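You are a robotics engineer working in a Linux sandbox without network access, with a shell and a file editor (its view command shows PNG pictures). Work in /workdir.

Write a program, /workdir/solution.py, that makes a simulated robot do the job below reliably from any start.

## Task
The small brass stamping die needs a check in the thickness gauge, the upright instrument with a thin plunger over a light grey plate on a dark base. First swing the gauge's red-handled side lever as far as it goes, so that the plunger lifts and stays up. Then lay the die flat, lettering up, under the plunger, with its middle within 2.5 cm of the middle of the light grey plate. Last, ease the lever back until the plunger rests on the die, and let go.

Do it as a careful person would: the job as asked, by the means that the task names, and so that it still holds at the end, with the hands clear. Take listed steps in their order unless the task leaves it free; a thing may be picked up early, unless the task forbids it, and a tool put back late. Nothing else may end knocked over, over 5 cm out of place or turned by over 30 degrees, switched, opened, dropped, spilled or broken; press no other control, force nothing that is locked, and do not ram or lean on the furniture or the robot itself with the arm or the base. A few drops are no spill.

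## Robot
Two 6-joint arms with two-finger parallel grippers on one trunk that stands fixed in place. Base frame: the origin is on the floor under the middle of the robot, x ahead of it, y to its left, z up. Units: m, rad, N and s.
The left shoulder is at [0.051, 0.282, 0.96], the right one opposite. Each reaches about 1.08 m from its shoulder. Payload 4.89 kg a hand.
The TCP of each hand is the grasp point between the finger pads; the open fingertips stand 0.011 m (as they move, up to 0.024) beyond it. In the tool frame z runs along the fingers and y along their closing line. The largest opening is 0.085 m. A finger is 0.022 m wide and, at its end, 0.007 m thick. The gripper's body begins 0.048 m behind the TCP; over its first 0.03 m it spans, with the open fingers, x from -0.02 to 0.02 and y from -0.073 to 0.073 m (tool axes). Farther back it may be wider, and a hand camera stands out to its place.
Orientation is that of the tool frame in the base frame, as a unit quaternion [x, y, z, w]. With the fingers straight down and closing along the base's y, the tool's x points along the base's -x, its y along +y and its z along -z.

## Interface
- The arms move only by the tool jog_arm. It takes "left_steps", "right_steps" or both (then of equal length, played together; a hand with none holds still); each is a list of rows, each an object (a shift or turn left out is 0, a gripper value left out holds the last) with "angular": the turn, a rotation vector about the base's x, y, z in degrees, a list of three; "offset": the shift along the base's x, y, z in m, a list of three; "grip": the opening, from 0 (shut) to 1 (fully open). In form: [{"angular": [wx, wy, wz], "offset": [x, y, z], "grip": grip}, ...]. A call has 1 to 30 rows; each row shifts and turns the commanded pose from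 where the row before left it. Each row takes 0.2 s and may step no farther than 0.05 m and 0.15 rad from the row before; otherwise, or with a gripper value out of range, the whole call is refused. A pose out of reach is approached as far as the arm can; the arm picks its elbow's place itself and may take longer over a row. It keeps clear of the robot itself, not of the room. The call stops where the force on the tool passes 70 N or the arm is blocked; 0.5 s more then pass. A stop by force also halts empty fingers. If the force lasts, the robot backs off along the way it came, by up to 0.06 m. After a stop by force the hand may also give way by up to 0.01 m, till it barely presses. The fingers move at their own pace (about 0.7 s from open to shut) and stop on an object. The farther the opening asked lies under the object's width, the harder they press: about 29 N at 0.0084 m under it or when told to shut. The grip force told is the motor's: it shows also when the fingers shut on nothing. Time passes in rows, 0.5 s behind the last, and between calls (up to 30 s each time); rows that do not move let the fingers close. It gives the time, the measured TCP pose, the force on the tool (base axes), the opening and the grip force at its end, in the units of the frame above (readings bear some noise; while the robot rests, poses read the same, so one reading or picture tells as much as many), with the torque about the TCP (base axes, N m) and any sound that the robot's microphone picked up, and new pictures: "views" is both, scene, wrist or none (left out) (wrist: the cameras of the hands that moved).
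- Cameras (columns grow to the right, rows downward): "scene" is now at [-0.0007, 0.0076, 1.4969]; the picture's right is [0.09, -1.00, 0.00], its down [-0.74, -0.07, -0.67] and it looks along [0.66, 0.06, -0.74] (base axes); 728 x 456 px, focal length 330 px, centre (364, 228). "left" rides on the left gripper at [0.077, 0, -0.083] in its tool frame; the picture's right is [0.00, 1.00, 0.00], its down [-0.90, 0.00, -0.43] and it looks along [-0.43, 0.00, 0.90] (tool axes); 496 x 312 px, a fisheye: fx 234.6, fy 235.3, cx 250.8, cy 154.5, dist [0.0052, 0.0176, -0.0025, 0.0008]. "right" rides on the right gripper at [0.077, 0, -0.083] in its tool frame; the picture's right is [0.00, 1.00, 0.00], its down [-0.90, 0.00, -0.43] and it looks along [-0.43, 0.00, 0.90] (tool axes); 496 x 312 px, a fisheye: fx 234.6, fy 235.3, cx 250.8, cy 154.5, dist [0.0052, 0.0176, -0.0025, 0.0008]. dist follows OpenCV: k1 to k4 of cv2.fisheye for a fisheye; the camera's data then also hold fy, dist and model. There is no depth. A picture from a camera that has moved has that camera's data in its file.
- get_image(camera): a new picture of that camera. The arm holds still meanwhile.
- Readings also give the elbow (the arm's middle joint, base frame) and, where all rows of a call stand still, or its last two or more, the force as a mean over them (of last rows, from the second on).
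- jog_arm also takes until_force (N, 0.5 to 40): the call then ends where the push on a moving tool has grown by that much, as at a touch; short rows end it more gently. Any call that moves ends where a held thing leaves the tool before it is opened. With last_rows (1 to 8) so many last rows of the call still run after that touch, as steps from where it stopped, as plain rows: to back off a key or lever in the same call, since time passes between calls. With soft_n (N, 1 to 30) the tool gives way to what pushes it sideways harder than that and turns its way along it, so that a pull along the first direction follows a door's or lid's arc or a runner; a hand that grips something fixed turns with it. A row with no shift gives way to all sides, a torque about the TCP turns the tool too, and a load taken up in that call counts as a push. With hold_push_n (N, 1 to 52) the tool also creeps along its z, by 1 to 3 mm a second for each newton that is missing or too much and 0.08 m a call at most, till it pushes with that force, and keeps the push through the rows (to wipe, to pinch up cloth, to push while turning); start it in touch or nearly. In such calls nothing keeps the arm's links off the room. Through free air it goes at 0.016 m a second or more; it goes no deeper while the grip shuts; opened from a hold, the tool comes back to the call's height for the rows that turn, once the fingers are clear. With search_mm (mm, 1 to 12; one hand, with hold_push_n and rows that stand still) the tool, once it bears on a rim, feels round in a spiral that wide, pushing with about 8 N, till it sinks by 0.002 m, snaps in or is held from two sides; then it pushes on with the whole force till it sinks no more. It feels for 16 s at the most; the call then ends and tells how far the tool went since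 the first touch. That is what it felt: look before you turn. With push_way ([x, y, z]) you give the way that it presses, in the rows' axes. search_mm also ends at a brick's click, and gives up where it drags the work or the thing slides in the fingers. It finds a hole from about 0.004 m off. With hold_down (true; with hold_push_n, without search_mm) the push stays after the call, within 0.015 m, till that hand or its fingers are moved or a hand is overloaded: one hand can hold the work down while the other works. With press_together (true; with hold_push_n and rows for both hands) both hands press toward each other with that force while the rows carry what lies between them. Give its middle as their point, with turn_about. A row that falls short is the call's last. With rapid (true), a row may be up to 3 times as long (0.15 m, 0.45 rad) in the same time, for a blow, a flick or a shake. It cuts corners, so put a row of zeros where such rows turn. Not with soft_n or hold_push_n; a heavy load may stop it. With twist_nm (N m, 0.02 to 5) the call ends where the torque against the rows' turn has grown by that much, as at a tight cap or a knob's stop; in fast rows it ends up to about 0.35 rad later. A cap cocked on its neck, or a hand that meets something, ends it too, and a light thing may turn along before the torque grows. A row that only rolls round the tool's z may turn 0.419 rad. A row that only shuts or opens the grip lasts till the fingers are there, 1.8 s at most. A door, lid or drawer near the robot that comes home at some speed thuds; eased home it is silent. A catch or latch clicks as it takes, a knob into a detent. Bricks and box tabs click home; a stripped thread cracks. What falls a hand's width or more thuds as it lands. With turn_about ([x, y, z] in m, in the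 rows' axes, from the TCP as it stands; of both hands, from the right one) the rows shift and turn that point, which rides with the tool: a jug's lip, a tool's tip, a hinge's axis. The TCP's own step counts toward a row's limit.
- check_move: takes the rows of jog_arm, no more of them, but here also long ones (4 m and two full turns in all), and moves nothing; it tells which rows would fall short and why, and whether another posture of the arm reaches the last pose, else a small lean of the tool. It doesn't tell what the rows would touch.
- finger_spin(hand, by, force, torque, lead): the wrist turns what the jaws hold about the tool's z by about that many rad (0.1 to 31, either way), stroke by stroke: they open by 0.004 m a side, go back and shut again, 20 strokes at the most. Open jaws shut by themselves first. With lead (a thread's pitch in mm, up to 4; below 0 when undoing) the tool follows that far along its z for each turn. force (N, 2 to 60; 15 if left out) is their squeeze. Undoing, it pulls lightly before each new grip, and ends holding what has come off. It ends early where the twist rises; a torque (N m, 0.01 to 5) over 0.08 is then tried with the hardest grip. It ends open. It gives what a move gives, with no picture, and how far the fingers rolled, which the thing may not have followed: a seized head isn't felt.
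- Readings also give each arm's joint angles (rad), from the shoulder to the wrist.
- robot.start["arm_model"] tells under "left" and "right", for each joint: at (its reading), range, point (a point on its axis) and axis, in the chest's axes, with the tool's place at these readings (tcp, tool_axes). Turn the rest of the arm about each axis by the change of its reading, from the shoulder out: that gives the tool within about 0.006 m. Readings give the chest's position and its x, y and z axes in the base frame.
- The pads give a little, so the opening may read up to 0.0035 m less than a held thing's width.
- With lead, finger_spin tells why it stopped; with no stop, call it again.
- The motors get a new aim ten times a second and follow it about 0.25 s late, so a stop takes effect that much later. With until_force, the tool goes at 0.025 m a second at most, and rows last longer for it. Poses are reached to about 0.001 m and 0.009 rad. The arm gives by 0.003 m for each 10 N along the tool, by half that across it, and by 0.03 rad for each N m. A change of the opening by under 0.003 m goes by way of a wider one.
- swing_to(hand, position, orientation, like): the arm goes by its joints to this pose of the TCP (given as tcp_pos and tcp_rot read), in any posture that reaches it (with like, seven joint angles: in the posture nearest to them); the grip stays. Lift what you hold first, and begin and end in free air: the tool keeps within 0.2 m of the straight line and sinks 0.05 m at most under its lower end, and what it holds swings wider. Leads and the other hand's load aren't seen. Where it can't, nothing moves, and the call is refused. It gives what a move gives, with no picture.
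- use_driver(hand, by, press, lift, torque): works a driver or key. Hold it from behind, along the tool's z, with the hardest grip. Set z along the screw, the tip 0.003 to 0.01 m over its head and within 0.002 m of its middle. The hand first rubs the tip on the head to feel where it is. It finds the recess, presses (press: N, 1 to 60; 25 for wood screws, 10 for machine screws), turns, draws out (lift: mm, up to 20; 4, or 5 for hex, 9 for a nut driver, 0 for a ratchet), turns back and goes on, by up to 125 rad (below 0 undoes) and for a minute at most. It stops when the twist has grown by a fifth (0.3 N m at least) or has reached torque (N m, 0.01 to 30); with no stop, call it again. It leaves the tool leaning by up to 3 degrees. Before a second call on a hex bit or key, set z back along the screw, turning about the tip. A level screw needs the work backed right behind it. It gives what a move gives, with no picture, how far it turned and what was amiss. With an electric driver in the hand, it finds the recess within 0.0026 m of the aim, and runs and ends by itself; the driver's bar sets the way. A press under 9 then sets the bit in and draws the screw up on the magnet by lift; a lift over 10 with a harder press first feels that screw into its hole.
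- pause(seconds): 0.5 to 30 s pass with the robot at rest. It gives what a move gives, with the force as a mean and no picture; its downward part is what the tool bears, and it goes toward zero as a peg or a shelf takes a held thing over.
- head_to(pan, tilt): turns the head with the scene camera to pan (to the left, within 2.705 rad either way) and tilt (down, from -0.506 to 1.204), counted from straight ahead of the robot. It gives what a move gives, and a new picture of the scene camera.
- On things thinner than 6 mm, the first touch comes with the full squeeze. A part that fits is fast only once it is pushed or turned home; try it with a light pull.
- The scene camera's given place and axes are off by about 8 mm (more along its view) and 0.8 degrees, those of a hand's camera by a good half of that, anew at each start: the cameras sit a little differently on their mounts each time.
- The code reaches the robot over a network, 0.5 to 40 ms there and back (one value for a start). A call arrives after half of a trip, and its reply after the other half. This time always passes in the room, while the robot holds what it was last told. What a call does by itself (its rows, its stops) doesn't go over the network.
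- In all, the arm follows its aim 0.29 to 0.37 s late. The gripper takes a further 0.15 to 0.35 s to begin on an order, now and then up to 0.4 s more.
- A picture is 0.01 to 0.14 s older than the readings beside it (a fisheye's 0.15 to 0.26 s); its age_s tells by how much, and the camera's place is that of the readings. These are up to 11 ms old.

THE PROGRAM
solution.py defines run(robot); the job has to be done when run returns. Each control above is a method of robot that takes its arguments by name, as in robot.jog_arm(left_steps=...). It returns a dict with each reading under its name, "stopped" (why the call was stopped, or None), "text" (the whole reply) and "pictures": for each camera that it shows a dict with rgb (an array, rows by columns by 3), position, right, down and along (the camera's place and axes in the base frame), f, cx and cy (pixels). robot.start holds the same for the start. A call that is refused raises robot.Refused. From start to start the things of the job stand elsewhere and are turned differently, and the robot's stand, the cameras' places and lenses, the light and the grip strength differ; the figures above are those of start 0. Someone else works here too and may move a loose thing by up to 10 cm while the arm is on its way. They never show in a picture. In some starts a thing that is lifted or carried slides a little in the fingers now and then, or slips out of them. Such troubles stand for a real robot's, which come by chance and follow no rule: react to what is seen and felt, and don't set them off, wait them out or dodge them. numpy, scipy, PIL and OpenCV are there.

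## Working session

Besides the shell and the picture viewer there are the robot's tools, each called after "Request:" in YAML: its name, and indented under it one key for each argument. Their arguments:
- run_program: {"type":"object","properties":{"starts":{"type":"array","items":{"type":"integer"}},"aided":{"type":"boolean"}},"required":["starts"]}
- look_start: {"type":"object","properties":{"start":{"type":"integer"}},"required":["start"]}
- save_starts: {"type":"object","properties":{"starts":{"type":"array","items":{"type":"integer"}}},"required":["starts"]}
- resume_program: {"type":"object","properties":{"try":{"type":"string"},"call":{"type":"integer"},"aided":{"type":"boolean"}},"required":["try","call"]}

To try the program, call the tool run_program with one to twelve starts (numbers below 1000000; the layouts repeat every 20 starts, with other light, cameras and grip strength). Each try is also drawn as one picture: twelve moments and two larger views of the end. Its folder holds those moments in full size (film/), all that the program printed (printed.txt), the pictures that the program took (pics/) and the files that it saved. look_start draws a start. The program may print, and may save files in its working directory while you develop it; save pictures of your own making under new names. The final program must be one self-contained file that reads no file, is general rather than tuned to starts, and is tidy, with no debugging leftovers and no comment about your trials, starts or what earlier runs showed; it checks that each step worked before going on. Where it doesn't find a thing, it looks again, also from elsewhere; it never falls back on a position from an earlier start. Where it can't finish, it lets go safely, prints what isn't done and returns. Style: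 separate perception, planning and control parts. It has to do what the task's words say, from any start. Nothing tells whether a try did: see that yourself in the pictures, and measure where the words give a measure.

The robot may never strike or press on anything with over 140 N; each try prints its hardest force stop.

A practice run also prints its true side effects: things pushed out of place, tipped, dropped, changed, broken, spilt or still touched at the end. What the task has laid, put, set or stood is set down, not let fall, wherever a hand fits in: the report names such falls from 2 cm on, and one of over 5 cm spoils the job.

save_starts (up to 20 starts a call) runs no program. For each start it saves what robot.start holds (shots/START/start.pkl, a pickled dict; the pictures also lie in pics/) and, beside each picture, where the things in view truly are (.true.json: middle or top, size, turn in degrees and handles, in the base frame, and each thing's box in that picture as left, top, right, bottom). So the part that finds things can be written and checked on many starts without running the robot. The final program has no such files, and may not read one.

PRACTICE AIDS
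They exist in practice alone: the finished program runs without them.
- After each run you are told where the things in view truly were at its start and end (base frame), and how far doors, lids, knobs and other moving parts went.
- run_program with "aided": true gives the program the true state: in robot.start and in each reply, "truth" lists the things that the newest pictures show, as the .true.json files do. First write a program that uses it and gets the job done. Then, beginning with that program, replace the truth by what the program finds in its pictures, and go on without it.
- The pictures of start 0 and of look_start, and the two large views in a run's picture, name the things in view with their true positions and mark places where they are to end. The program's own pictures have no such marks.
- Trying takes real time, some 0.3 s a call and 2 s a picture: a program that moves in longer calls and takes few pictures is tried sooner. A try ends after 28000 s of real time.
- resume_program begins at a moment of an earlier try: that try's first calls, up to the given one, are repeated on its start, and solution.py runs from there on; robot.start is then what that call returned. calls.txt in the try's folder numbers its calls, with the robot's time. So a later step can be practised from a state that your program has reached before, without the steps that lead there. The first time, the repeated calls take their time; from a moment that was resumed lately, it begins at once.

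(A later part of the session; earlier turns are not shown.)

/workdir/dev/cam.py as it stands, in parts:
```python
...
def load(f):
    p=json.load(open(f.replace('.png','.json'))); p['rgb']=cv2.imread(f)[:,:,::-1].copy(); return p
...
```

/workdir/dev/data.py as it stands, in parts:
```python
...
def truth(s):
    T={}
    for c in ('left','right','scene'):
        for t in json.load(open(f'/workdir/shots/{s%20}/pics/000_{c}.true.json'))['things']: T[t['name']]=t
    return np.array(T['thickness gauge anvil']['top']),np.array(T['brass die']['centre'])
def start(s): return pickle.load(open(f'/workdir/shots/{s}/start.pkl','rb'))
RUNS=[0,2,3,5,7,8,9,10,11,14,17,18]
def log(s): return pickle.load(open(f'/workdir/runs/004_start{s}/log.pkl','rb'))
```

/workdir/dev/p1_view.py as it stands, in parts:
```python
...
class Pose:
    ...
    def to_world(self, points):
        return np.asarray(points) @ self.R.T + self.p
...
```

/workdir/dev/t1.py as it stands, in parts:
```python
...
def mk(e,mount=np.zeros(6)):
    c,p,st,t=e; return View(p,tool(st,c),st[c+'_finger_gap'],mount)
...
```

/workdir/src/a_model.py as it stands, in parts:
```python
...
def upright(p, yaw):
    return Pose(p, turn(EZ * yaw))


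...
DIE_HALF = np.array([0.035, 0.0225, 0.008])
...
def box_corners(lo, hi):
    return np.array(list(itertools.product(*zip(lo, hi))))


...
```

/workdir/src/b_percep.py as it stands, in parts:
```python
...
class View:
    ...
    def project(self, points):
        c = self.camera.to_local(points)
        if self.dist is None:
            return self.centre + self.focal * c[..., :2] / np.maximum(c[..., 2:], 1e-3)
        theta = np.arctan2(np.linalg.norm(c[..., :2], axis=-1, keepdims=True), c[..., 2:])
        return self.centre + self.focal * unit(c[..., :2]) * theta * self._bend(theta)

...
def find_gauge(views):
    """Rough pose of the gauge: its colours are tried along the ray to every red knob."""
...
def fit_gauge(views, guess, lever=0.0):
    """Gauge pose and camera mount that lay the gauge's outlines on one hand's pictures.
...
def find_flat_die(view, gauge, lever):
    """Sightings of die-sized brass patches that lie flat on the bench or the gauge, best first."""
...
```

```bash
cd /workdir; cat src/b_percep.py
```

```text
# =============================================================================
# Perception
# =============================================================================

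MOUNT_SPREAD = np.array([0.005] * 3 + [0.008] * 3)
Sighting = namedtuple("Sighting", "pose score")


class View:
    """One picture: its camera model and white-balanced colour maps."""

    def __init__(self, picture, tool=None, gap=WIDEST, mount=np.zeros(6)):
        self.tool, self.gap = tool, gap
        self.given = Pose(picture["position"], np.column_stack([picture[k] for k in ("right", "down", "along")]))
        self.focal = np.array([picture["f"], picture.get("fy", picture["f"])])
        self.centre = np.array([picture["cx"], picture["cy"]])
        self.dist = picture["dist"] if picture.get("model") == "fisheye" else None
        self.size = np.array(picture["rgb"].shape[1::-1])
        self.maps = self._colour_maps(picture["rgb"])
        self.set_mount(mount)

    @staticmethod
    def _colour_maps(rgb):
        rgb = cv2.GaussianBlur(rgb.astype(np.float32), (0, 0), 0.7) + 0.5
        level = rgb.mean(2)
        neutral = (np.ptp(rgb, axis=2) < 0.3 * level) & (level >= np.percentile(level, 55))
        rgb /= np.median(rgb[neutral], axis=0) if neutral.any() else level.max()
        hue, sat, val = cv2.split(cv2.cvtColor(rgb, cv2.COLOR_RGB2HSV))
        warm, blue = rgb[..., :2].min(2), rgb[..., 2]
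        maps = {"light": rgb.mean(2), "yellowness": warm - blue, "brassiness": warm - 1.5 * blue,
                "red": ((hue < 14) | (hue > 345)) & (sat > 0.45) & (val > 0.2),
                "yellow": (hue > 42) & (hue < 60) & (sat > 0.45) & (val > 0.5),
                "brass": (hue > 34) & (hue < 47) & (sat > 0.5) & (val > 0.12),
                "dark": (sat < 0.3) & (val > 0.16) & (val < 0.47),
                "grey": (sat < 0.15) & (val > 0.42) & (val < 0.8),
                "pale": (sat < 0.25) & (val > 0.6)}
        return {name: m.astype(np.float32) for name, m in maps.items()}

    def set_mount(self, mount):
        """Correct the camera's place by a shift and a turn in its own axes."""
        self.camera = self.given @ Pose(mount[:3], turn(mount[3:]))

    def _bend(self, theta):
        return 1 + sum(k * theta ** (2 * i + 2) for i, k in enumerate(self.dist))

    def project(self, points):
        c = self.camera.to_local(points)
        if self.dist is None:
            return self.centre + self.focal * c[..., :2] / np.maximum(c[..., 2:], 1e-3)
        theta = np.arctan2(np.linalg.norm(c[..., :2], axis=-1, keepdims=True), c[..., 2:])
        return self.centre + self.focal * unit(c[..., :2]) * theta * self._bend(theta)

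    def rays(self, uv):
        flat = (np.asarray(uv, float) - self.centre) / self.focal
        radius = np.linalg.norm(flat, axis=-1, keepdims=True)
        theta = np.arctan(radius)
        if self.dist is not None:
            for _ in range(8):
                theta = radius / self._bend(theta)
        return np.concatenate([unit(flat) * np.sin(theta), np.cos(theta)], -1) @ self.camera.R.T

    def on_level(self, uv, height):
        """Where the pixels' rays meet a horizontal plane."""
        rays = self.rays(uv)
        return self.camera.p + rays * (height - self.camera.p[2]) / np.minimum(rays[..., 2:], -0.02)

    def in_frame(self, uv, margin=3):
        inside = ((uv >= margin) & (uv <= self.size - 1 - margin)).all(-1)
        if self.dist is not None:
            inside &= np.linalg.norm(uv - self.centre, axis=-1) < 0.52 * self.size[0]
        return inside

    def sees(self, points, pad=0.003):
        """Which points are in the picture and not behind this camera's own fingers."""
        seen = self.in_frame(self.project(points))
        if self.tool is not None:
            fingers = finger_boxes(self.gap) + [[-pad], [pad]]
            seen &= ~hidden_by(fingers, self.tool.to_local(self.camera.p), self.tool.to_local(points))
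        return seen

    def sample(self, name, uv):
        return map_coordinates(self.maps[name], [uv[..., 1], uv[..., 0]], order=1, mode="nearest")

    def blobs(self, name, least):
        """Outlines of the patches of one colour."""
        mask = cv2.morphologyEx(self.maps[name].astype(np.uint8), cv2.MORPH_CLOSE, np.ones((3, 3), np.uint8))
        outlines = cv2.findContours(mask, cv2.RETR_EXTERNAL, cv2.CHAIN_APPROX_NONE)[0]
        return [c[:, 0].astype(float) for c in outlines if cv2.contourArea(c) >= least]

    def edges(self, name, points, along, inward, reach, least):
        """Near each model edge point, the steepest inward rise of a map: found, pixel, normal."""
        uv = self.project(points)
        tangent = unit(self.project(points + 1e-3 * along) - uv)
        normal = tangent[:, ::-1] * [1, -1]
        normal *= np.sign(((self.project(points + 1e-3 * inward) - uv) * normal).sum(1, keepdims=True))
        steps = np.arange(-reach - 1.5, reach + 1.51, 0.5)
        line = uv[:, None] + steps[:, None] * normal[:, None]
        profile = np.mean([self.sample(name, line + s * tangent[:, None]) for s in (-1, 0, 1)], axis=0)
        rise = profile[:, 4:] - profile[:, :-4]
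        best = 1 + rise[:, 1:-1].argmax(1)
        before, peak, after = (rise[np.arange(len(best)), best + k] for k in (-1, 0, 1))
        found = (peak > least) & (peak >= before) & (peak >= after)
        shift = steps[best + 2] + 0.25 * (before - after) / np.minimum(before - 2 * peak + after, -1e-6)
        return found, uv + shift[:, None] * normal, normal


def edge_misses(view, points, uv, normal):
    return ((view.project(points) - uv) * normal).sum(1)


def rectangle_edges(middle, u, v, half_u, half_v):
    """Points on a rectangle's sides, with the directions along the side and inward."""
    rows = [(np.array(middle) + side * hb * b + t * ha * a, a, -side * b)
            for a, ha, b, hb in ((u, half_u, v, half_v), (v, half_v, u, half_u))
            for side in (-1, 1) for t in np.linspace(-0.8, 0.8, 10)]
    return [np.array(column) for column in zip(*rows)]


def spread(xs, ys, zs):
    return np.array(list(itertools.product(xs, ys, zs)), float)


# Outlines of the plate, the label and the display: map, least contrast, edge points.
GAUGE_OUTLINES = [("light", 0.05, rectangle_edges((0, 0, -0.0015), EX, EY, 0.0555, 0.0652)),
                  ("yellowness", 0.12, rectangle_edges((-0.0153, 0, 0.1521), EY, EZ, 0.0397, 0.0401)),
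                  ("light", 0.15, rectangle_edges((-0.0171, 0, 0.2226), EY, EZ, 0.0378, 0.0133))]

# Where the gauge shows which colour.
GAUGE_COLOURS = [("red", spread([-0.04], [-0.08, -0.093, -0.107, -0.12], [0.162])),
                 ("red", spread([-0.028], [-0.006, 0.006], [0.152])),
                 ("yellow", spread([-0.015], [-0.031, 0.031], [0.135, 0.15, 0.165, 0.185])),
                 ("grey", spread([-0.04, -0.015], [-0.05, -0.02, 0.02, 0.05], [0.0])),
                 ("dark", spread([-0.075], [-0.075, -0.03, 0.03, 0.075], [BASE_Z])),
                 ("dark", spread([-0.05, 0.0], [-0.09, 0.09], [BASE_Z])),
                 ("pale", spread([-0.07, 0.0], [-0.15, 0.15], [BENCH_Z]))]


def gauge_likeness(view, places, yaws):
    """For many gauge poses at once: the share of its colours that the picture shows."""
    cos, sin = np.cos(yaws)[:, None], np.sin(yaws)[:, None]
    total = 0.0
    for name, points in GAUGE_COLOURS:
        x, y, z = points.T
        uv = view.project(places[:, None] + np.stack([cos * x - sin * y, sin * x + cos * y, 0 * cos + z], -1))
        soft = cv2.GaussianBlur(cv2.dilate(view.maps[name], np.ones((3, 3))), (0, 0), 1.5)
        column, row = np.moveaxis(np.clip(np.round(uv), 0, view.size - 1).astype(int), -1, 0)
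        total = total + (np.minimum(1.3 * soft[row, column], 1) * view.in_frame(uv)).mean(1)
    return total / len(GAUGE_COLOURS)


def knob_rays(view):
    """Directions to red patches that have yellow round them."""
    for outline in view.blobs("red", 6):
        middle = outline.mean(0)
        if view.sample("yellow", middle + 1.6 * (outline - middle)).mean() > 0.15:
            yield view.rays(middle)


def find_gauge(views):
    """Rough pose of the gauge: its colours are tried along the ray to every red knob."""
    depths, yaws = (g.ravel() for g in np.meshgrid(np.geomspace(0.15, 1.8, 160), np.arange(-72, 73, 6) * DEG))
    offsets = np.column_stack([KNOB_MIDDLE[0] * np.cos(yaws), KNOB_MIDDLE[0] * np.sin(yaws),
                               np.full(len(yaws), KNOB_MIDDLE[2])])
    best = Sighting(None, 0.0)
    for view in views:
        for ray in knob_rays(view):
            places = view.camera.p + depths[:, None] * ray - offsets
            likeness = np.array([gauge_likeness(v, places, yaws) for v in views])
            scores = (likeness.max(0) + likeness.mean(0)) / 2
            if scores.max() > best.score:
                weights = np.exp((scores - scores.max()) / 0.02)
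                pose = upright(np.average(places, 0, weights), np.average(yaws, 0, weights))
                best = Sighting(pose, scores.max())
    return best


def fit_gauge(views, guess, lever=0.0):
    """Gauge pose and camera mount that lay the gauge's outlines on one hand's pictures.

    Returns the sighting, scored by the share of outline points that fit, and the mount.
    """
    def apply(x):
        for view in views:
            view.set_mount(x[4:])
        return upright(x[:3], x[3])

    def misses(x):
        gauge = apply(x)
        return np.concatenate([edge_misses(view, gauge.to_world(points), uv, normal)
                               for view, points, uv, normal in matches] + [x[4:] / MOUNT_SPREAD])

    x = np.concatenate([guess.p, [bearing(guess.R[:, 0])], np.zeros(6)])
    for reach in (14, 9, 6, 3, 2):
        gauge, matches, expected = apply(x), [], 0
        for view, (name, least, (points, along, inward)) in itertools.product(views, GAUGE_OUTLINES):
            world = gauge.to_world(points)
            seen = view.sees(world, 0.005) & ~hidden_by(gauge_boxes(lever)[2:], gauge.to_local(view.camera.p), points)
            found, uv, normal = view.edges(name, world, along @ gauge.R.T, inward @ gauge.R.T, reach, least)
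            matches.append((view, points[seen & found], uv[seen & found], normal[seen & found]))
            expected += seen.sum()
        x = least_squares(misses, x, loss="cauchy", f_scale=reach / 4, x_scale=1e-3, max_nfev=30).x
    score = (np.abs(misses(x)[:-6]) < 1.0).sum() / max(expected, 60 * len(views))
    return Sighting(apply(x), score), x[4:]


def find_lever(view, gauge):
    """The lever's angle, from where the red handle lies on its arc; None if it isn't seen."""
    angles = np.arange(-10, 75, 0.25) * DEG
    points = gauge.to_world([handle_middle(a) + spread([0], np.linspace(-0.022, 0.022, 9), [0]) for a in angles])
    red = (view.sample("red", view.project(points)) * view.in_frame(view.project(points))).mean(1)
    if red.max() < 0.4:
        return None
    on_handle = red > 0.6 * red.max()
    return float(np.median(angles[on_handle]))


def die_outline(die, eye):
    """Points on the edges that bound the die as seen from the eye: points, along, inward."""
    eye, rows = die.to_local(eye), []
    for axis in range(3):
        a, b = (axis + 1) % 3, (axis + 2) % 3
        for sa, sb in itertools.product((-1, 1), repeat=2):
            if (sa * eye[a] > DIE_HALF[a]) != (sb * eye[b] > DIE_HALF[b]):
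                along, outward = np.eye(3)[axis], sa * np.eye(3)[a] + sb * np.eye(3)[b]
                middle = outward * (DIE_HALF - 0.0004)
                rows += [(middle + t * DIE_HALF[axis] * along, along, -unit(middle))
                         for t in np.linspace(-0.8, 0.8, 3 if axis == 2 else 10)]
    return [np.array(column) for column in zip(*rows)]


def fit_die(views, guess, freedom, obstacles=None):
    """Pose that lays the die's outline on the pictures, scored by how well it does.

    freedom: how far it may shift along and turn about the guess's own three axes.
    obstacles: (pose, boxes) of what may hide it.
    """
    def pose_of(x):
        return guess @ Pose(x[:3] * freedom[:3], turn(x[3:] * freedom[3:]))

    def visible(view, points):
        seen = view.sees(points, 0.001)
        if obstacles is not None:
            frame, boxes = obstacles
            seen &= ~hidden_by(boxes, frame.to_local(view.camera.p), frame.to_local(points))
        return seen

    def misses(x):
        die = pose_of(x)
        return np.concatenate([edge_misses(view, die.to_world(points), uv, normal)
                               for view, points, uv, normal in matches] + [x])

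    x, freedom = np.zeros(6), np.array(freedom)
    for slack in (0.012, 0.008, 0.004, 0.002, 0.002):
        die, matches, expected, total = pose_of(x), [], 0, 0
        for view in views:
            reach = np.clip(round(slack * view.focal[0] / np.linalg.norm(die.p - view.camera.p)), 2, 24)
            points, along, inward = die_outline(die, view.camera.p)
            world = die.to_world(points)
            found, uv, normal = view.edges("brassiness", world, along @ die.R.T, inward @ die.R.T, reach, 0.05)
            seen = visible(view, world)
            found &= seen & (np.maximum(view.sample("brass", uv + 2 * normal), view.sample("brass", uv + 4 * normal)) > 0.4)
            matches.append((view, points[found], uv[found], normal[found]))
            expected, total = expected + seen.sum(), total + len(seen)
        x = least_squares(misses, x, loss="cauchy", f_scale=max(0.7, reach / 4), max_nfev=30).x
    die = pose_of(x)
    on_edge = (np.abs(misses(x)[:-6]) < max(1.2, reach / 2)).sum() / max(expected, 0.6 * total)
    return Sighting(die, on_edge * np.mean([die_fill(view, die, visible) for view in views]))


def die_fill(view, die, visible):
    """1 where the die's outline is full of brass and has none round it, else less."""
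    points = die_outline(die, view.camera.p)[0]
    inner = die.to_world(np.concatenate([0.35 * points, 0.7 * points]))
    outer = die.to_world(points * (1 + 0.009 / DIE_HALF))
    inner, outer = (view.project(p[visible(view, p)]) for p in (inner, outer))
    if len(inner) < 8 or len(outer) < 4:
        return 0.0
    around = np.max([view.sample(name, outer) for name in ("brass", "yellow", "red")], axis=0)
    return view.sample("brass", inner).mean() * (1 - around.mean())


LYING_FLAT = (0.03, 0.03, 0.0003, 0.002, 0.002, 0.5)


def find_flat_die(view, gauge, lever):
    """Sightings of die-sized brass patches that lie flat on the bench or the gauge, best first."""
    sightings, obstacles = [], (gauge, gauge_boxes(lever)[2:])
    for outline in view.blobs("brass", 25):
        if not view.in_frame(outline).all():
            continue
        for level in (0.0, BASE_Z, BENCH_Z):
            height = gauge.p[2] + level + DIE_HALF[2]
            ground = view.on_level(outline, height + 0.003)[:, :2].astype(np.float32)
            middle, (length, width), yaw = cv2.minAreaRect(ground)
            if length < width:
                length, width, yaw = width, length, yaw + 90
            if not (0.045 < length < 0.13 and 0.03 < width < 0.09):
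                continue
            if support_height(gauge.to_local([*middle, height])) != level:
                continue
            for quarter in (0, 90) if width > 0.75 * length else (0,):
                guess = upright([*middle, height], (yaw + quarter) * DEG)
                sightings.append(fit_die([view], guess, LYING_FLAT, obstacles))
    return sorted(sightings, key=lambda s: -s.score)
```

```bash
cd /workdir; cat solution.py; cat dev/data.py; cat dev/t1.py; cat dev/t3.py; cat dev/mm.py
```

```text
import numpy as np, pickle
from scipy.spatial.transform import Rotation as Rot
def frame(z,xhint):
    z=np.array(z,float); z/=np.linalg.norm(z); x=np.array(xhint,float); x-=z*(x@z); x/=np.linalg.norm(x)
    return np.column_stack([x,np.cross(z,x),z])
def tilt(a,yaw=0,roll=0):
    a=np.radians(a); R=frame([np.sin(a),0,-np.cos(a)],[-np.cos(a),0,-np.sin(a)])
    return Rot.from_euler('z',yaw,degrees=True).as_matrix()@R@Rot.from_euler('z',roll,degrees=True).as_matrix()
class X:
    def __init__(s,robot):
        s.robot=robot; s.st=dict(robot.start); s.log=[]; s.T={t['name']:t for t in robot.start.get('truth',[])}
    def go(s,h,p,R,grip=None,step=0.04,quiet=False,**kw):
        st=s.st
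        p0=np.array(st[h+'_tcp_pos']);R0=Rot.from_quat(st[h+'_tcp_rot'])
        d=np.array(p)-p0; w=(Rot.from_matrix(R)*R0.inv()).as_rotvec()
        n=int(max(np.linalg.norm(d)/step,np.linalg.norm(w)/0.13))+1
        rows=[dict(offset=list(d/n),angular=list(np.degrees(w/n))) for _ in range(n)]+[dict(offset=[0,0,0])]*3
        if grip is not None: rows[0]['grip']=grip
        for i in range(0,len(rows),30):
            r=s.robot.jog_arm(**{h+'_steps':rows[i:i+30]},**kw); st.update(r)
            if r['stopped']: break
        if not quiet: print(h,np.round(p,3),st[h+'_tcp_pos'],r['stopped'],st[h+'_joint angles'],'F',st[h+'_wrist_force'],st[h+'_finger_gap'],st['t'])
        return r
    def snap(s,c):
        r=s.robot.get_image(camera=c); s.log.append((c,r['pictures'][c],{k:v for k,v in s.st.items() if k!='pictures'},r.get('truth')))
        for t in r.get('truth',[]): s.T[t['name']]=t
        return r
    def save(s): pickle.dump(s.log,open('log.pkl','wb'))
def run(robot):
    x=X(robot); go=x.go; snap=x.snap
    A=np.array(x.T['thickness gauge anvil']['top'])
    go('right',[0.33,-0.45,1.25],tilt(0),quiet=True)
    for d,R in [([-.2,-.03,.28],tilt(15)),([-.2,0,.2],tilt(45,0,90)),([-.2,-.03,.23],tilt(20)),([-.2,-0.02,.2],tilt(45,0,-90))]:
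        go('left',A+d,R); snap('left')
    P=A+[0.07,-0.103,0.162]
    def H(a): a=np.radians(a); return P+0.11*np.array([-np.cos(a),0,np.sin(a)])
    R=tilt(60,0,-90)
    go('left',H(0)-0.08*R[:,2],R,0.6); snap('left')
    go('left',A+[-.2,0,.25],tilt(10),1)
    D=np.array(x.T['brass die']['centre'])
    go('left',D+[-0.03,0,0.2],tilt(0)); snap('left')
    D=np.array(x.T['brass die']['centre'])
    for yaw in (-90,90):
        R=tilt(50,yaw); p=D+[0,0,0.08]-0.04*R[:,2]
        p0=np.array(x.st['left_tcp_pos']);R0=Rot.from_quat(x.st['left_tcp_rot'])
        w=(Rot.from_matrix(R)*R0.inv()).as_rotvec()
        r=robot.check_move(left_steps=[dict(offset=list(p-p0),angular=list(np.degrees(w))),dict(offset=[0,0,-0.08])]); print({k:v for k,v in r.items() if k!='truth'})
    x.save()
import pickle, json, numpy as np, glob
def truth(s):
    T={}
    for c in ('left','right','scene'):
        for t in json.load(open(f'/workdir/shots/{s%20}/pics/000_{c}.true.json'))['things']: T[t['name']]=t
    return np.array(T['thickness gauge anvil']['top']),np.array(T['brass die']['centre'])
def start(s): return pickle.load(open(f'/workdir/shots/{s}/start.pkl','rb'))
RUNS=[0,2,3,5,7,8,9,10,11,14,17,18]
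def log(s): return pickle.load(open(f'/workdir/runs/004_start{s}/log.pkl','rb'))
import sys,time; sys.path.insert(0,'dev')
from data import *
exec(open('src/a_model.py').read()+open('src/b_percep.py').read())
np.set_printoptions(precision=1,suppress=True,linewidth=200)
def tool(st,h): return Pose(st[h+'_tcp_pos'],Rotation.from_quat(st[h+'_tcp_rot']).as_matrix())
def mk(e,mount=np.zeros(6)):
    c,p,st,t=e; return View(p,tool(st,c),st[c+'_finger_gap'],mount)
def sviews(s):
    d=start(s); return [View(d['pictures']['scene'])]+[View(d['pictures'][h],tool(d,h)) for h in('left','right')]
def yawerr(P): return (bearing(P.R[:,0])/DEG)%180-90
if __name__=='__main__':
  for s in range(40):
    A,D=truth(s); V=sviews(s); t=time.time(); g=find_gauge(V); t1=time.time()
    o=[]
    for v in V:
        S=find_flat_die(v,upright(A,0),0)
        ok=[x for x in S if np.linalg.norm(x.pose.p-D)<0.04]; bad=[x for x in S if np.linalg.norm(x.pose.p-D)>=0.04]
        o.append('%.2f/%.2f'%(max([x.score for x in ok],default=-1),max([x.score for x in bad],default=0)))
    print(s,(g.pose.p-A)*1000,round(bearing(g.pose.R[:,0])/DEG),'%.2f'%g.score,o,'%.1f %.1f'%(t1-t,time.time()-t1))
exec(open('dev/t1.py').read().split("if __name__")[0])
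M=pickle.load(open('dev/mounts.pkl','rb'))
for s in RUNS:
    A,D=truth(s); L=log(s); V=[mk(L[k]) for k in (0,1,3)]
    t=time.time(); g=find_gauge(V); f,m=fit_gauge(V,g.pose)
    lv=[find_lever(mk(L[k],m),f.pose) for k in (0,1,3,4)]
    S=find_flat_die(mk(L[5],m),f.pose,0)
    print(s,(g.pose.p-A)*1000,round(bearing(g.pose.R[:,0])/DEG),'%.2f'%g.score,'|',(f.pose.p-A)*1000,'%.2f %.2f'%(bearing(f.pose.R[:,0])/DEG,f.score),(m-M[s])[:3]*1000,np.array(lv,float)/DEG,'|',(S[0].pose.p-D)*1000,'%.1f'%yawerr(S[0].pose),['%.2f'%x.score for x in S[:3]],'%.1f'%(time.time()-t))
import sys,cv2,numpy as np
# usage: mm.py out cols scale files...
out,cols,sc=sys.argv[1],int(sys.argv[2]),float(sys.argv[3]); fs=sys.argv[4:]
ims=[cv2.imread(f) for f in fs]
H=max(i.shape[0] for i in ims);W=max(i.shape[1] for i in ims)
rows=(len(ims)+cols-1)//cols
M=np.zeros((int(rows*H*sc)+rows,int(cols*W*sc)+cols,3),np.uint8)
for k,(i,f) in enumerate(zip(ims,fs)):
    i=cv2.resize(i,None,fx=sc,fy=sc,interpolation=cv2.INTER_CUBIC if sc>1 else cv2.INTER_AREA)
    cv2.putText(i,'/'.join(f.split('/')[-3::2])[-30:],(5,14),0,0.45,(0,255,255),1)
    y,x=int(k//cols*H*sc),int(k%cols*W*sc); M[y:y+i.shape[0],x:x+i.shape[1]]=i
cv2.imwrite(out,M)
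```

```bash
cd /workdir; cat > dev/t4.py <<'EOF'
exec(open('dev/t1.py').read().split("if __name__")[0])
M=pickle.load(open('dev/mounts.pkl','rb'))
ims=[]
for s in RUNS[:6]:
    A,D=truth(s); L=log(s); V=[mk(L[k]) for k in (0,1,3)]
    g=find_gauge(V); f,m=fit_gauge(V,g.pose)
    v=mk(L[5],m)
    S=find_flat_die(v,f.pose,0)
    D=np.array([t for t in L[5][3] if t['name']=='brass die'][0]['centre'])
    print(s,[t for t in L[5][3] if t['name']=='brass die'][0])
    im=L[5][1]['rgb'][...,::-1].copy(); k=5
    c=v.project(D).astype(int); x0,y0=c[0]-55,c[1]-45
    im=cv2.resize(im[y0:y0+90,x0:x0+110],None,fx=k,fy=k,interpolation=cv2.INTER_CUBIC)
    for P,col in((S[0].pose,(255,0,0)),(upright(D,np.pi/2),(0,0,255))):
        for q in v.project(P.to_world(box_corners(-DIE_HALF,DIE_HALF))):
            cv2.circle(im,tuple(((q-[x0,y0]+0.5)*k-0.5).astype(int)),2,col,-1)
    ims.append(im)
cv2.imwrite('dev/a.png',np.vstack([np.hstack(ims[:3]),np.hstack(ims[3:])]))
EOF
python dev/t4.py; python -c "
import pickle
d=pickle.load(open('shots/0/start.pkl','rb'))
print(d.keys()); print(d['arm_model'])"
```

```text
0 {'name': 'brass die', 'centre': [0.468, 0.313, 0.808], 'size': [0.07, 0.045, 0.016], 'yaw': -90.0, 'tilt': 0, 'foot_top_z': [0.8, 0.816]}
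2 {'name': 'brass die', 'centre': [0.602, 0.166, 0.808], 'size': [0.07, 0.045, 0.016], 'yaw': -90.0, 'tilt': 0, 'foot_top_z': [0.8, 0.816]}
3 {'name': 'brass die', 'centre': [0.421, 0.191, 0.808], 'size': [0.07, 0.045, 0.016], 'yaw': -90.0, 'tilt': 0, 'foot_top_z': [0.8, 0.816]}
5 {'name': 'brass die', 'centre': [0.685, 0.049, 0.808], 'size': [0.07, 0.045, 0.016], 'yaw': -90.0, 'tilt': 0, 'foot_top_z': [0.8, 0.816]}
7 {'name': 'brass die', 'centre': [0.621, 0.361, 0.808], 'size': [0.07, 0.045, 0.016], 'yaw': -90.0, 'tilt': 0, 'foot_top_z': [0.8, 0.816]}
8 {'name': 'brass die', 'centre': [0.296, 0.256, 0.808], 'size': [0.07, 0.045, 0.016], 'yaw': -90.0, 'tilt': 0, 'foot_top_z': [0.8, 0.816]}
dict_keys(['stopped', 'text', 't', 'left_tcp_pos', 'left_tcp_rot', 'left_wrist_force', 'left_wrist_torque', 'left_finger_gap', 'left_finger_force', 'left_joint angles', 'left_elbow', 'right_tcp_pos', 'right_tcp_rot', 'right_wrist_force', 'right_wrist_torque', 'right_finger_gap', 'right_finger_force', 'right_joint angles', 'right_elbow', 'chest position', 'chest axes', 'head pan, tilt', 'pictures', 'arm_model'])
{'left': {'at': [0.06824, -0.281, 0.0, 1.46259, 1.18159, 1.57062, 0.06807], 'range': [[-2.96706, 2.96706], [-1.65806, 1.95477], [0.0, 0.0], [0.03491, 2.86234], [-1.15192, 4.76475], [-2.96706, 2.96706], [-3.05433, 3.05433]], 'point': [[0.06, 0.42, 0.0], [0.0506, 0.2823, 0.0], [0.0506, 0.2823, 0.0], [-0.058, 0.4211, 0.4083], [0.3038, 0.3963, 0.5571], [0.2951, 0.2696, 0.5571], [0.3949, 0.2628, 0.4571]], 'axis': [[0.0, 0.0, -1.0], [0.0682, 0.9977, 0.0], [0.0, 0.0, 0.0], [0.0682, 0.9977, 0.0], [-0.0682, -0.9977, 0.0], [0.9977, -0.0682, 0.0001], [0.0, 0.0002, 1.0]], 'slides': [False, False, False, False, False, False, False], 'tcp': [0.3949, 0.2627, 0.3151], 'tool_axes': [[-1.0, 0.0002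, 0.0], [0.0002, 1.0, -0.0002], [0.0, -0.0002, -1.0]]}, 'right': {'at': [0.53215, -0.04625, 0.0, 1.28386, 1.23796, 1.57097, 0.53233], 'range': [[-2.96706, 2.96706], [-1.65806, 1.95477], [0.0, 0.0], [0.03491, 2.86234], [-1.15192, 4.76475], [-2.96706, 2.96706], [-3.05433, 3.05433]], 'point': [[0.06, -0.42, 0.0], [-0.01, -0.3011, 0.0], [-0.01, -0.3011, 0.0], [0.0395, -0.4239, 0.4245], [0.3588, -0.2359, 0.5527], [0.2943, -0.1265, 0.5527], [0.3805, -0.0758, 0.4527]], 'axis': [[0.0, 0.0, 1.0], [-0.5074, 0.8617, 0.0], [0.0, 0.0, 0.0], [-0.5074, 0.8617, 0.0], [0.5074, -0.8617, 0.0], [-0.8617, -0.5074, -0.0002], [0.0002, 0.0, -1.0]], 'slides': [False, False, False, False, False, False, False], 'tcp': [0.3805, -0.0758, 0.3107], 'tool_axes': [[-1.0, 0.0, -0.0002], [0.0, 1.0, 0.0], [0.0002, 0.0, -1.0]]}}
```

View /workdir/dev/a.png

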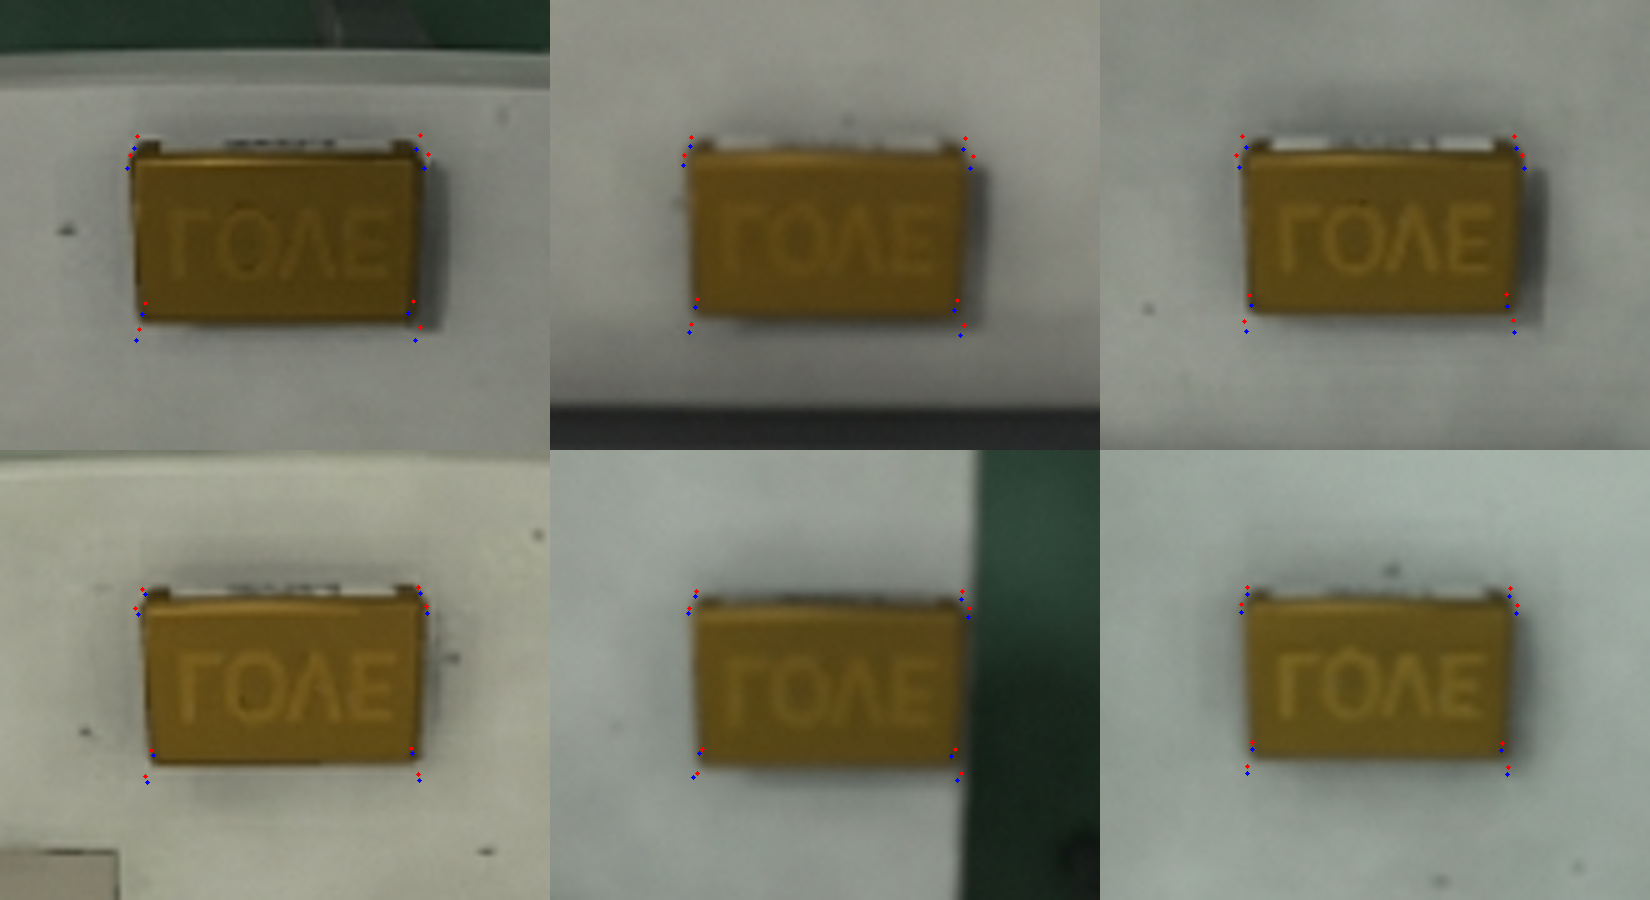

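View /workdir/start0/pics/000_scene.png

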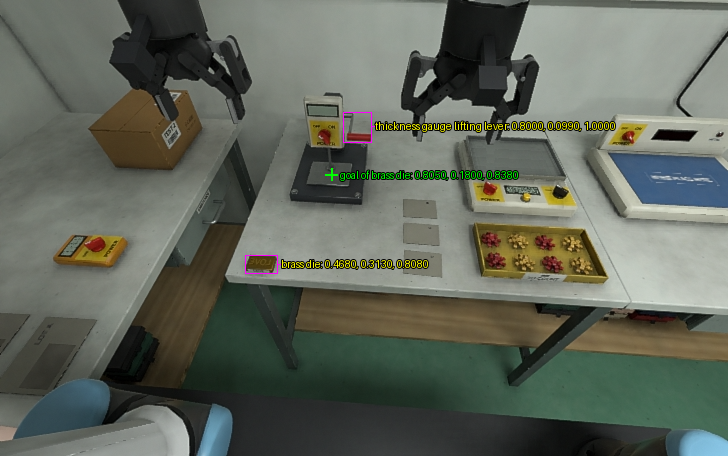

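```bash
cd /workdir; cut -c1-260 runs/003_start1/printed.txt | head -50; cut -c1-200 runs/003_start1/calls.txt | tail -12; cut -c1-600 runs/004_start8/printed.txt | tail -3; python - <<'EOF'
import sys; sys.path.insert(0,'dev')
from data import *
for s in range(20):
    A,D=truth(s); print(s,A[:2],np.round(D-A,3)[:2], end=' | ')
EOF
```

```text
right [ 0.38 -0.35  1.25] [0.377, -0.3496, 1.25] None [-0.206, -0.41, 0.0, 1.609, 1.199, 1.571, -0.206] F [0.3, -0.1, 0.5] 0.0851 2.6
left [0.485 0.18  1.138] [0.4843, 0.181, 1.1375] None [0.258, -0.141, 0.0, 1.766, 1.796, 1.616, 0.255] F [-0.4, -1.1, -0.4] 0.0849 5.0
left [0.505 0.18  1.038] [0.5037, 0.1768, 1.037] None [0.291, -0.115, 0.0, 2.124, 2.426, 1.689, 0.269] F [0.2, 0.2, 0.1] 0.0849 6.8
left [0.525 0.08  1.038] [0.5282, 0.0808, 1.0391] None [0.592, 0.175, 0.0, 1.791, 2.173, 2.059, 1.147] F [-0.6, 0.7, 0.0] 0.0849 9.0
left [0.525 0.3   1.038] [0.5258, 0.2998, 1.0376] None [-0.232, -0.253, 0.0, 2.246, 2.361, 1.187, -0.768] F [0.1, 0.3, 0.2] 0.0849 12.2
left [0.505 0.18  1.038] [0.5036, 0.1815, 1.0393] None [0.342, -0.106, 0.0, 2.339, 2.985, 1.813, -1.328] F [-0.1, 0.3, -0.1] 0.0849 15.2
left [0.505 0.18  0.988] [0.5054, 0.1795, 0.9881] None [0.398, 0.288, 0.0, 2.499, 3.896, 1.932, -2.615] F [-0.5, 0.6, 1.0] 0.0849 18.4
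left [0.505 0.18  1.038] [0.506, 0.1816, 1.0376] None [0.335, -0.099, 0.0, 2.34, 3.002, 1.803, -1.33] F [-0.9, -0.4, 1.0] 0.0849 21.6
[[-1.11022302e-16  5.00000000e-01  8.66025404e-01]
 [ 1.00000000e+00  2.22044605e-16  0.00000000e+00]
 [-1.92296269e-16  8.66025404e-01 -5.00000000e-01]]
left [0.596 0.077 1.04 ] [0.5938, 0.075, 1.0377] None [0.529, 0.316, 0.0, 2.079, 3.374, 2.021, -1.286] F [0.1, 0.1, -0.1] 0.051 23.6
left [0.665 0.077 1.   ] [0.6661, 0.0784, 1.0018] None [0.452, 0.482, 0.0, 1.951, 3.431, 1.957, -1.333] F [0.6, -0.2, -0.9] 0.051 26.6
left [0.665 0.077 1.   ] [0.6653, 0.0771, 1.0] None [0.456, 0.489, 0.0, 1.953, 3.449, 1.963, -1.333] F [-0.5, -0.6, 0.8] 0.0199 28.1
t: 28.1
left_tcp_pos: [0.6653, 0.0771, 1.0]
left_tcp_rot: [0.611, 0.611, 0.356, 0.356]
left_wrist_force: [-0.5, -0.6, 0.8]
left_mean force: [-0.17, -0.01, -0.12]
left_wrist_torque: [-0.01, 0.0, 0.06]
left_finger_gap: 0.0199
left_finger_force: 24.5
left_joint angles: [0.456, 0.489, 0.0, 1.953, 3.449, 1.963, -1.333]
left_elbow: [0.2348, 0.3265, 1.3375]
right_tcp_pos: [0.3774, -0.3496, 1.2497]
right_tcp_rot: [0.0, 1.0, 0.0, 0.0]
right_wrist_force: [-1.3, -0.1, 0.0]
right_mean force: [0.16, 0.19, -0.04]
right_wrist_torque: [0.0, 0.0, 0.03]
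right_finger_gap: 0.0851
right_finger_force: 0.0
right_joint angles: [-0.206, -0.408, 0.0, 1.609, 1.201, 1.571, -0.206]
right_elbow: [-0.1064, -0.3762, 1.3512]
left joints allow a turn about the tool's z of: [1.571, -4.363]
chest position: [0.0002, -0.0, 0.9599]
chest axes: [[1.0, 0.0, 0.0], [0.0, 1.0, 0.0], [0.0, 0.0, 1.0]]
head pan, tilt: [0.094, 0.764]
left [0.665 0.077 1.   ] [0.6654, 0.0771, 1.0001] None [0.456, 0.483, 0.0, 1.951, 3.433, 1.96, -1.33] F [-0.5, -0.2, 0.0] 0.0255 29.4
right [ 0.655 -0.15   1.038] [0.6582, -0.1513, 1.0376] None [-0.108, 0.278, 0.0, 1.833, 2.208, 0.613, -1.456] F [-0.3, 0.1, 0.1] 0.0851 33.2
left [0.665 0.077 1.   ] [0.6644, 0.0767, 0.9998] None [0.457, 0.483, 0.0, 1.953, 3.435, 1.962, -1.328] F [0.4, 0.8, 0.3] 0.0255 34.6
0 -0.0 []
left [0.665 0.077 1.01 ] [0.6659, 0.0762, 1.0097] None [0.456, 0.468, 0.0, 1.943, 3.409, 1.962, -1.33] F [-0.7, -0.3, -0.4] 0.0258 36.2
5 3.4 []
left [0.667 0.077 1.019] [0.6677, 0.0775, 1.0193] None [0.452, 0.452, 0.0, 1.936, 3.386, 1.958, -1.332] F [-0.4, -0.6, -0.4] 0.0258 37.8
10 8.4 []
left [0.669 0.077 1.028] [0.6687, 0.0772, 1.0294] None [0.452, 0.435, 0.0, 1.927, 3.36, 1.958, -1.332] F [0.4, 0.9, -1.2] 0.0256 39.4
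15 13.5 []
left [0.672 0.077 1.038] [0.6699, 0.0773, 1.0377] None [0.452, 0.426, 0.0, 1.92, 3.353, 1.96, -1.335] F [-0.1, -0.3, -0.2] 0.0256 41.0
20 17.8 []
left [0.675 0.077 1.046] [0.6758, 0.0767, 1.0462] None [0.447, 0.417, 0.0, 1.895, 3.311, 1.953, -1.335] F [-0.6, -0.9, -0.5] 0.0256 42.8
65 68.9 s jog_arm
66 68.9 s get_image
67 70.5 s jog_arm
68 70.5 s get_image
69 72.1 s jog_arm
70 72.1 s get_image
71 73.5 s jog_arm
72 76.0 s pause
73 76.0 s get_image
74 77.6 s jog_arm
75 77.6 s get_image
76 77.6 s get_image
left [0.266 0.256 1.008] [0.2668, 0.2565, 1.0086] None [0.136, -0.667, 0.0, 2.349, 1.684, 1.573, 0.136] F [0.9, -0.9, 0.2] 0.0851 25.7
{'stopped': None, 'text': "left hand would fall short: row 1, 2 (row 1: the arm would meet the robot's body; short by 0.052 m and 0.873 rad; another posture of the arm reaches the last pose)", 'left hand would fall short': "row 1, 2 (row 1: the arm would meet the robot's body; short by 0.052 m and 0.873 rad; another posture of the arm reaches the last pose)", 'pictures': {}}
{'stopped': None, 'text': 'every row is in reach', 'every row is in reach': '', 'pictures': {}}
0 [0.805 0.18 ] [-0.337  0.133] | 1 [0.705 0.18 ] [-0.23  -0.127] | 2 [0.755 0.18 ] [-0.153 -0.014] | 3 [0.605 0.18 ] [-0.184  0.011] | 4 [0.855 0.23 ] [-0.167  0.056] | 5 [1.005 0.18 ] [-0.32  -0.131] | 6 [0.705 0.18 ] [-0.216  0.057] | 7 [0.805 0.18 ] [-0.184  0.181] | 8 [0.605 0.18 ] [-0.309  0.076] | 9 [0.905 0.18 ] [-0.159  0.165] | 10 [0.655 0.23 ] [-0.135 -0.03 ] | 11 [0.705 0.38 ] [-0.358 -0.116] | 12 [0.805 0.23 ] [-0.345 -0.014] | 13 [0.755 0.18 ] [-0.225  0.104] | 14 [0.805 0.18 ] [-0.149 -0.126] | 15 [0.755 0.18 ] [-0.209  0.051] | 16 [0.905 0.18 ] [-0.241 -0.083] | 17 [0.705 0.18 ] [-0.211 -0.215] | 18 [0.705 0.28 ] [-0.194 -0.194] | 19 [0.805 0.18 ]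 [-0.284 -0.039] | 
```

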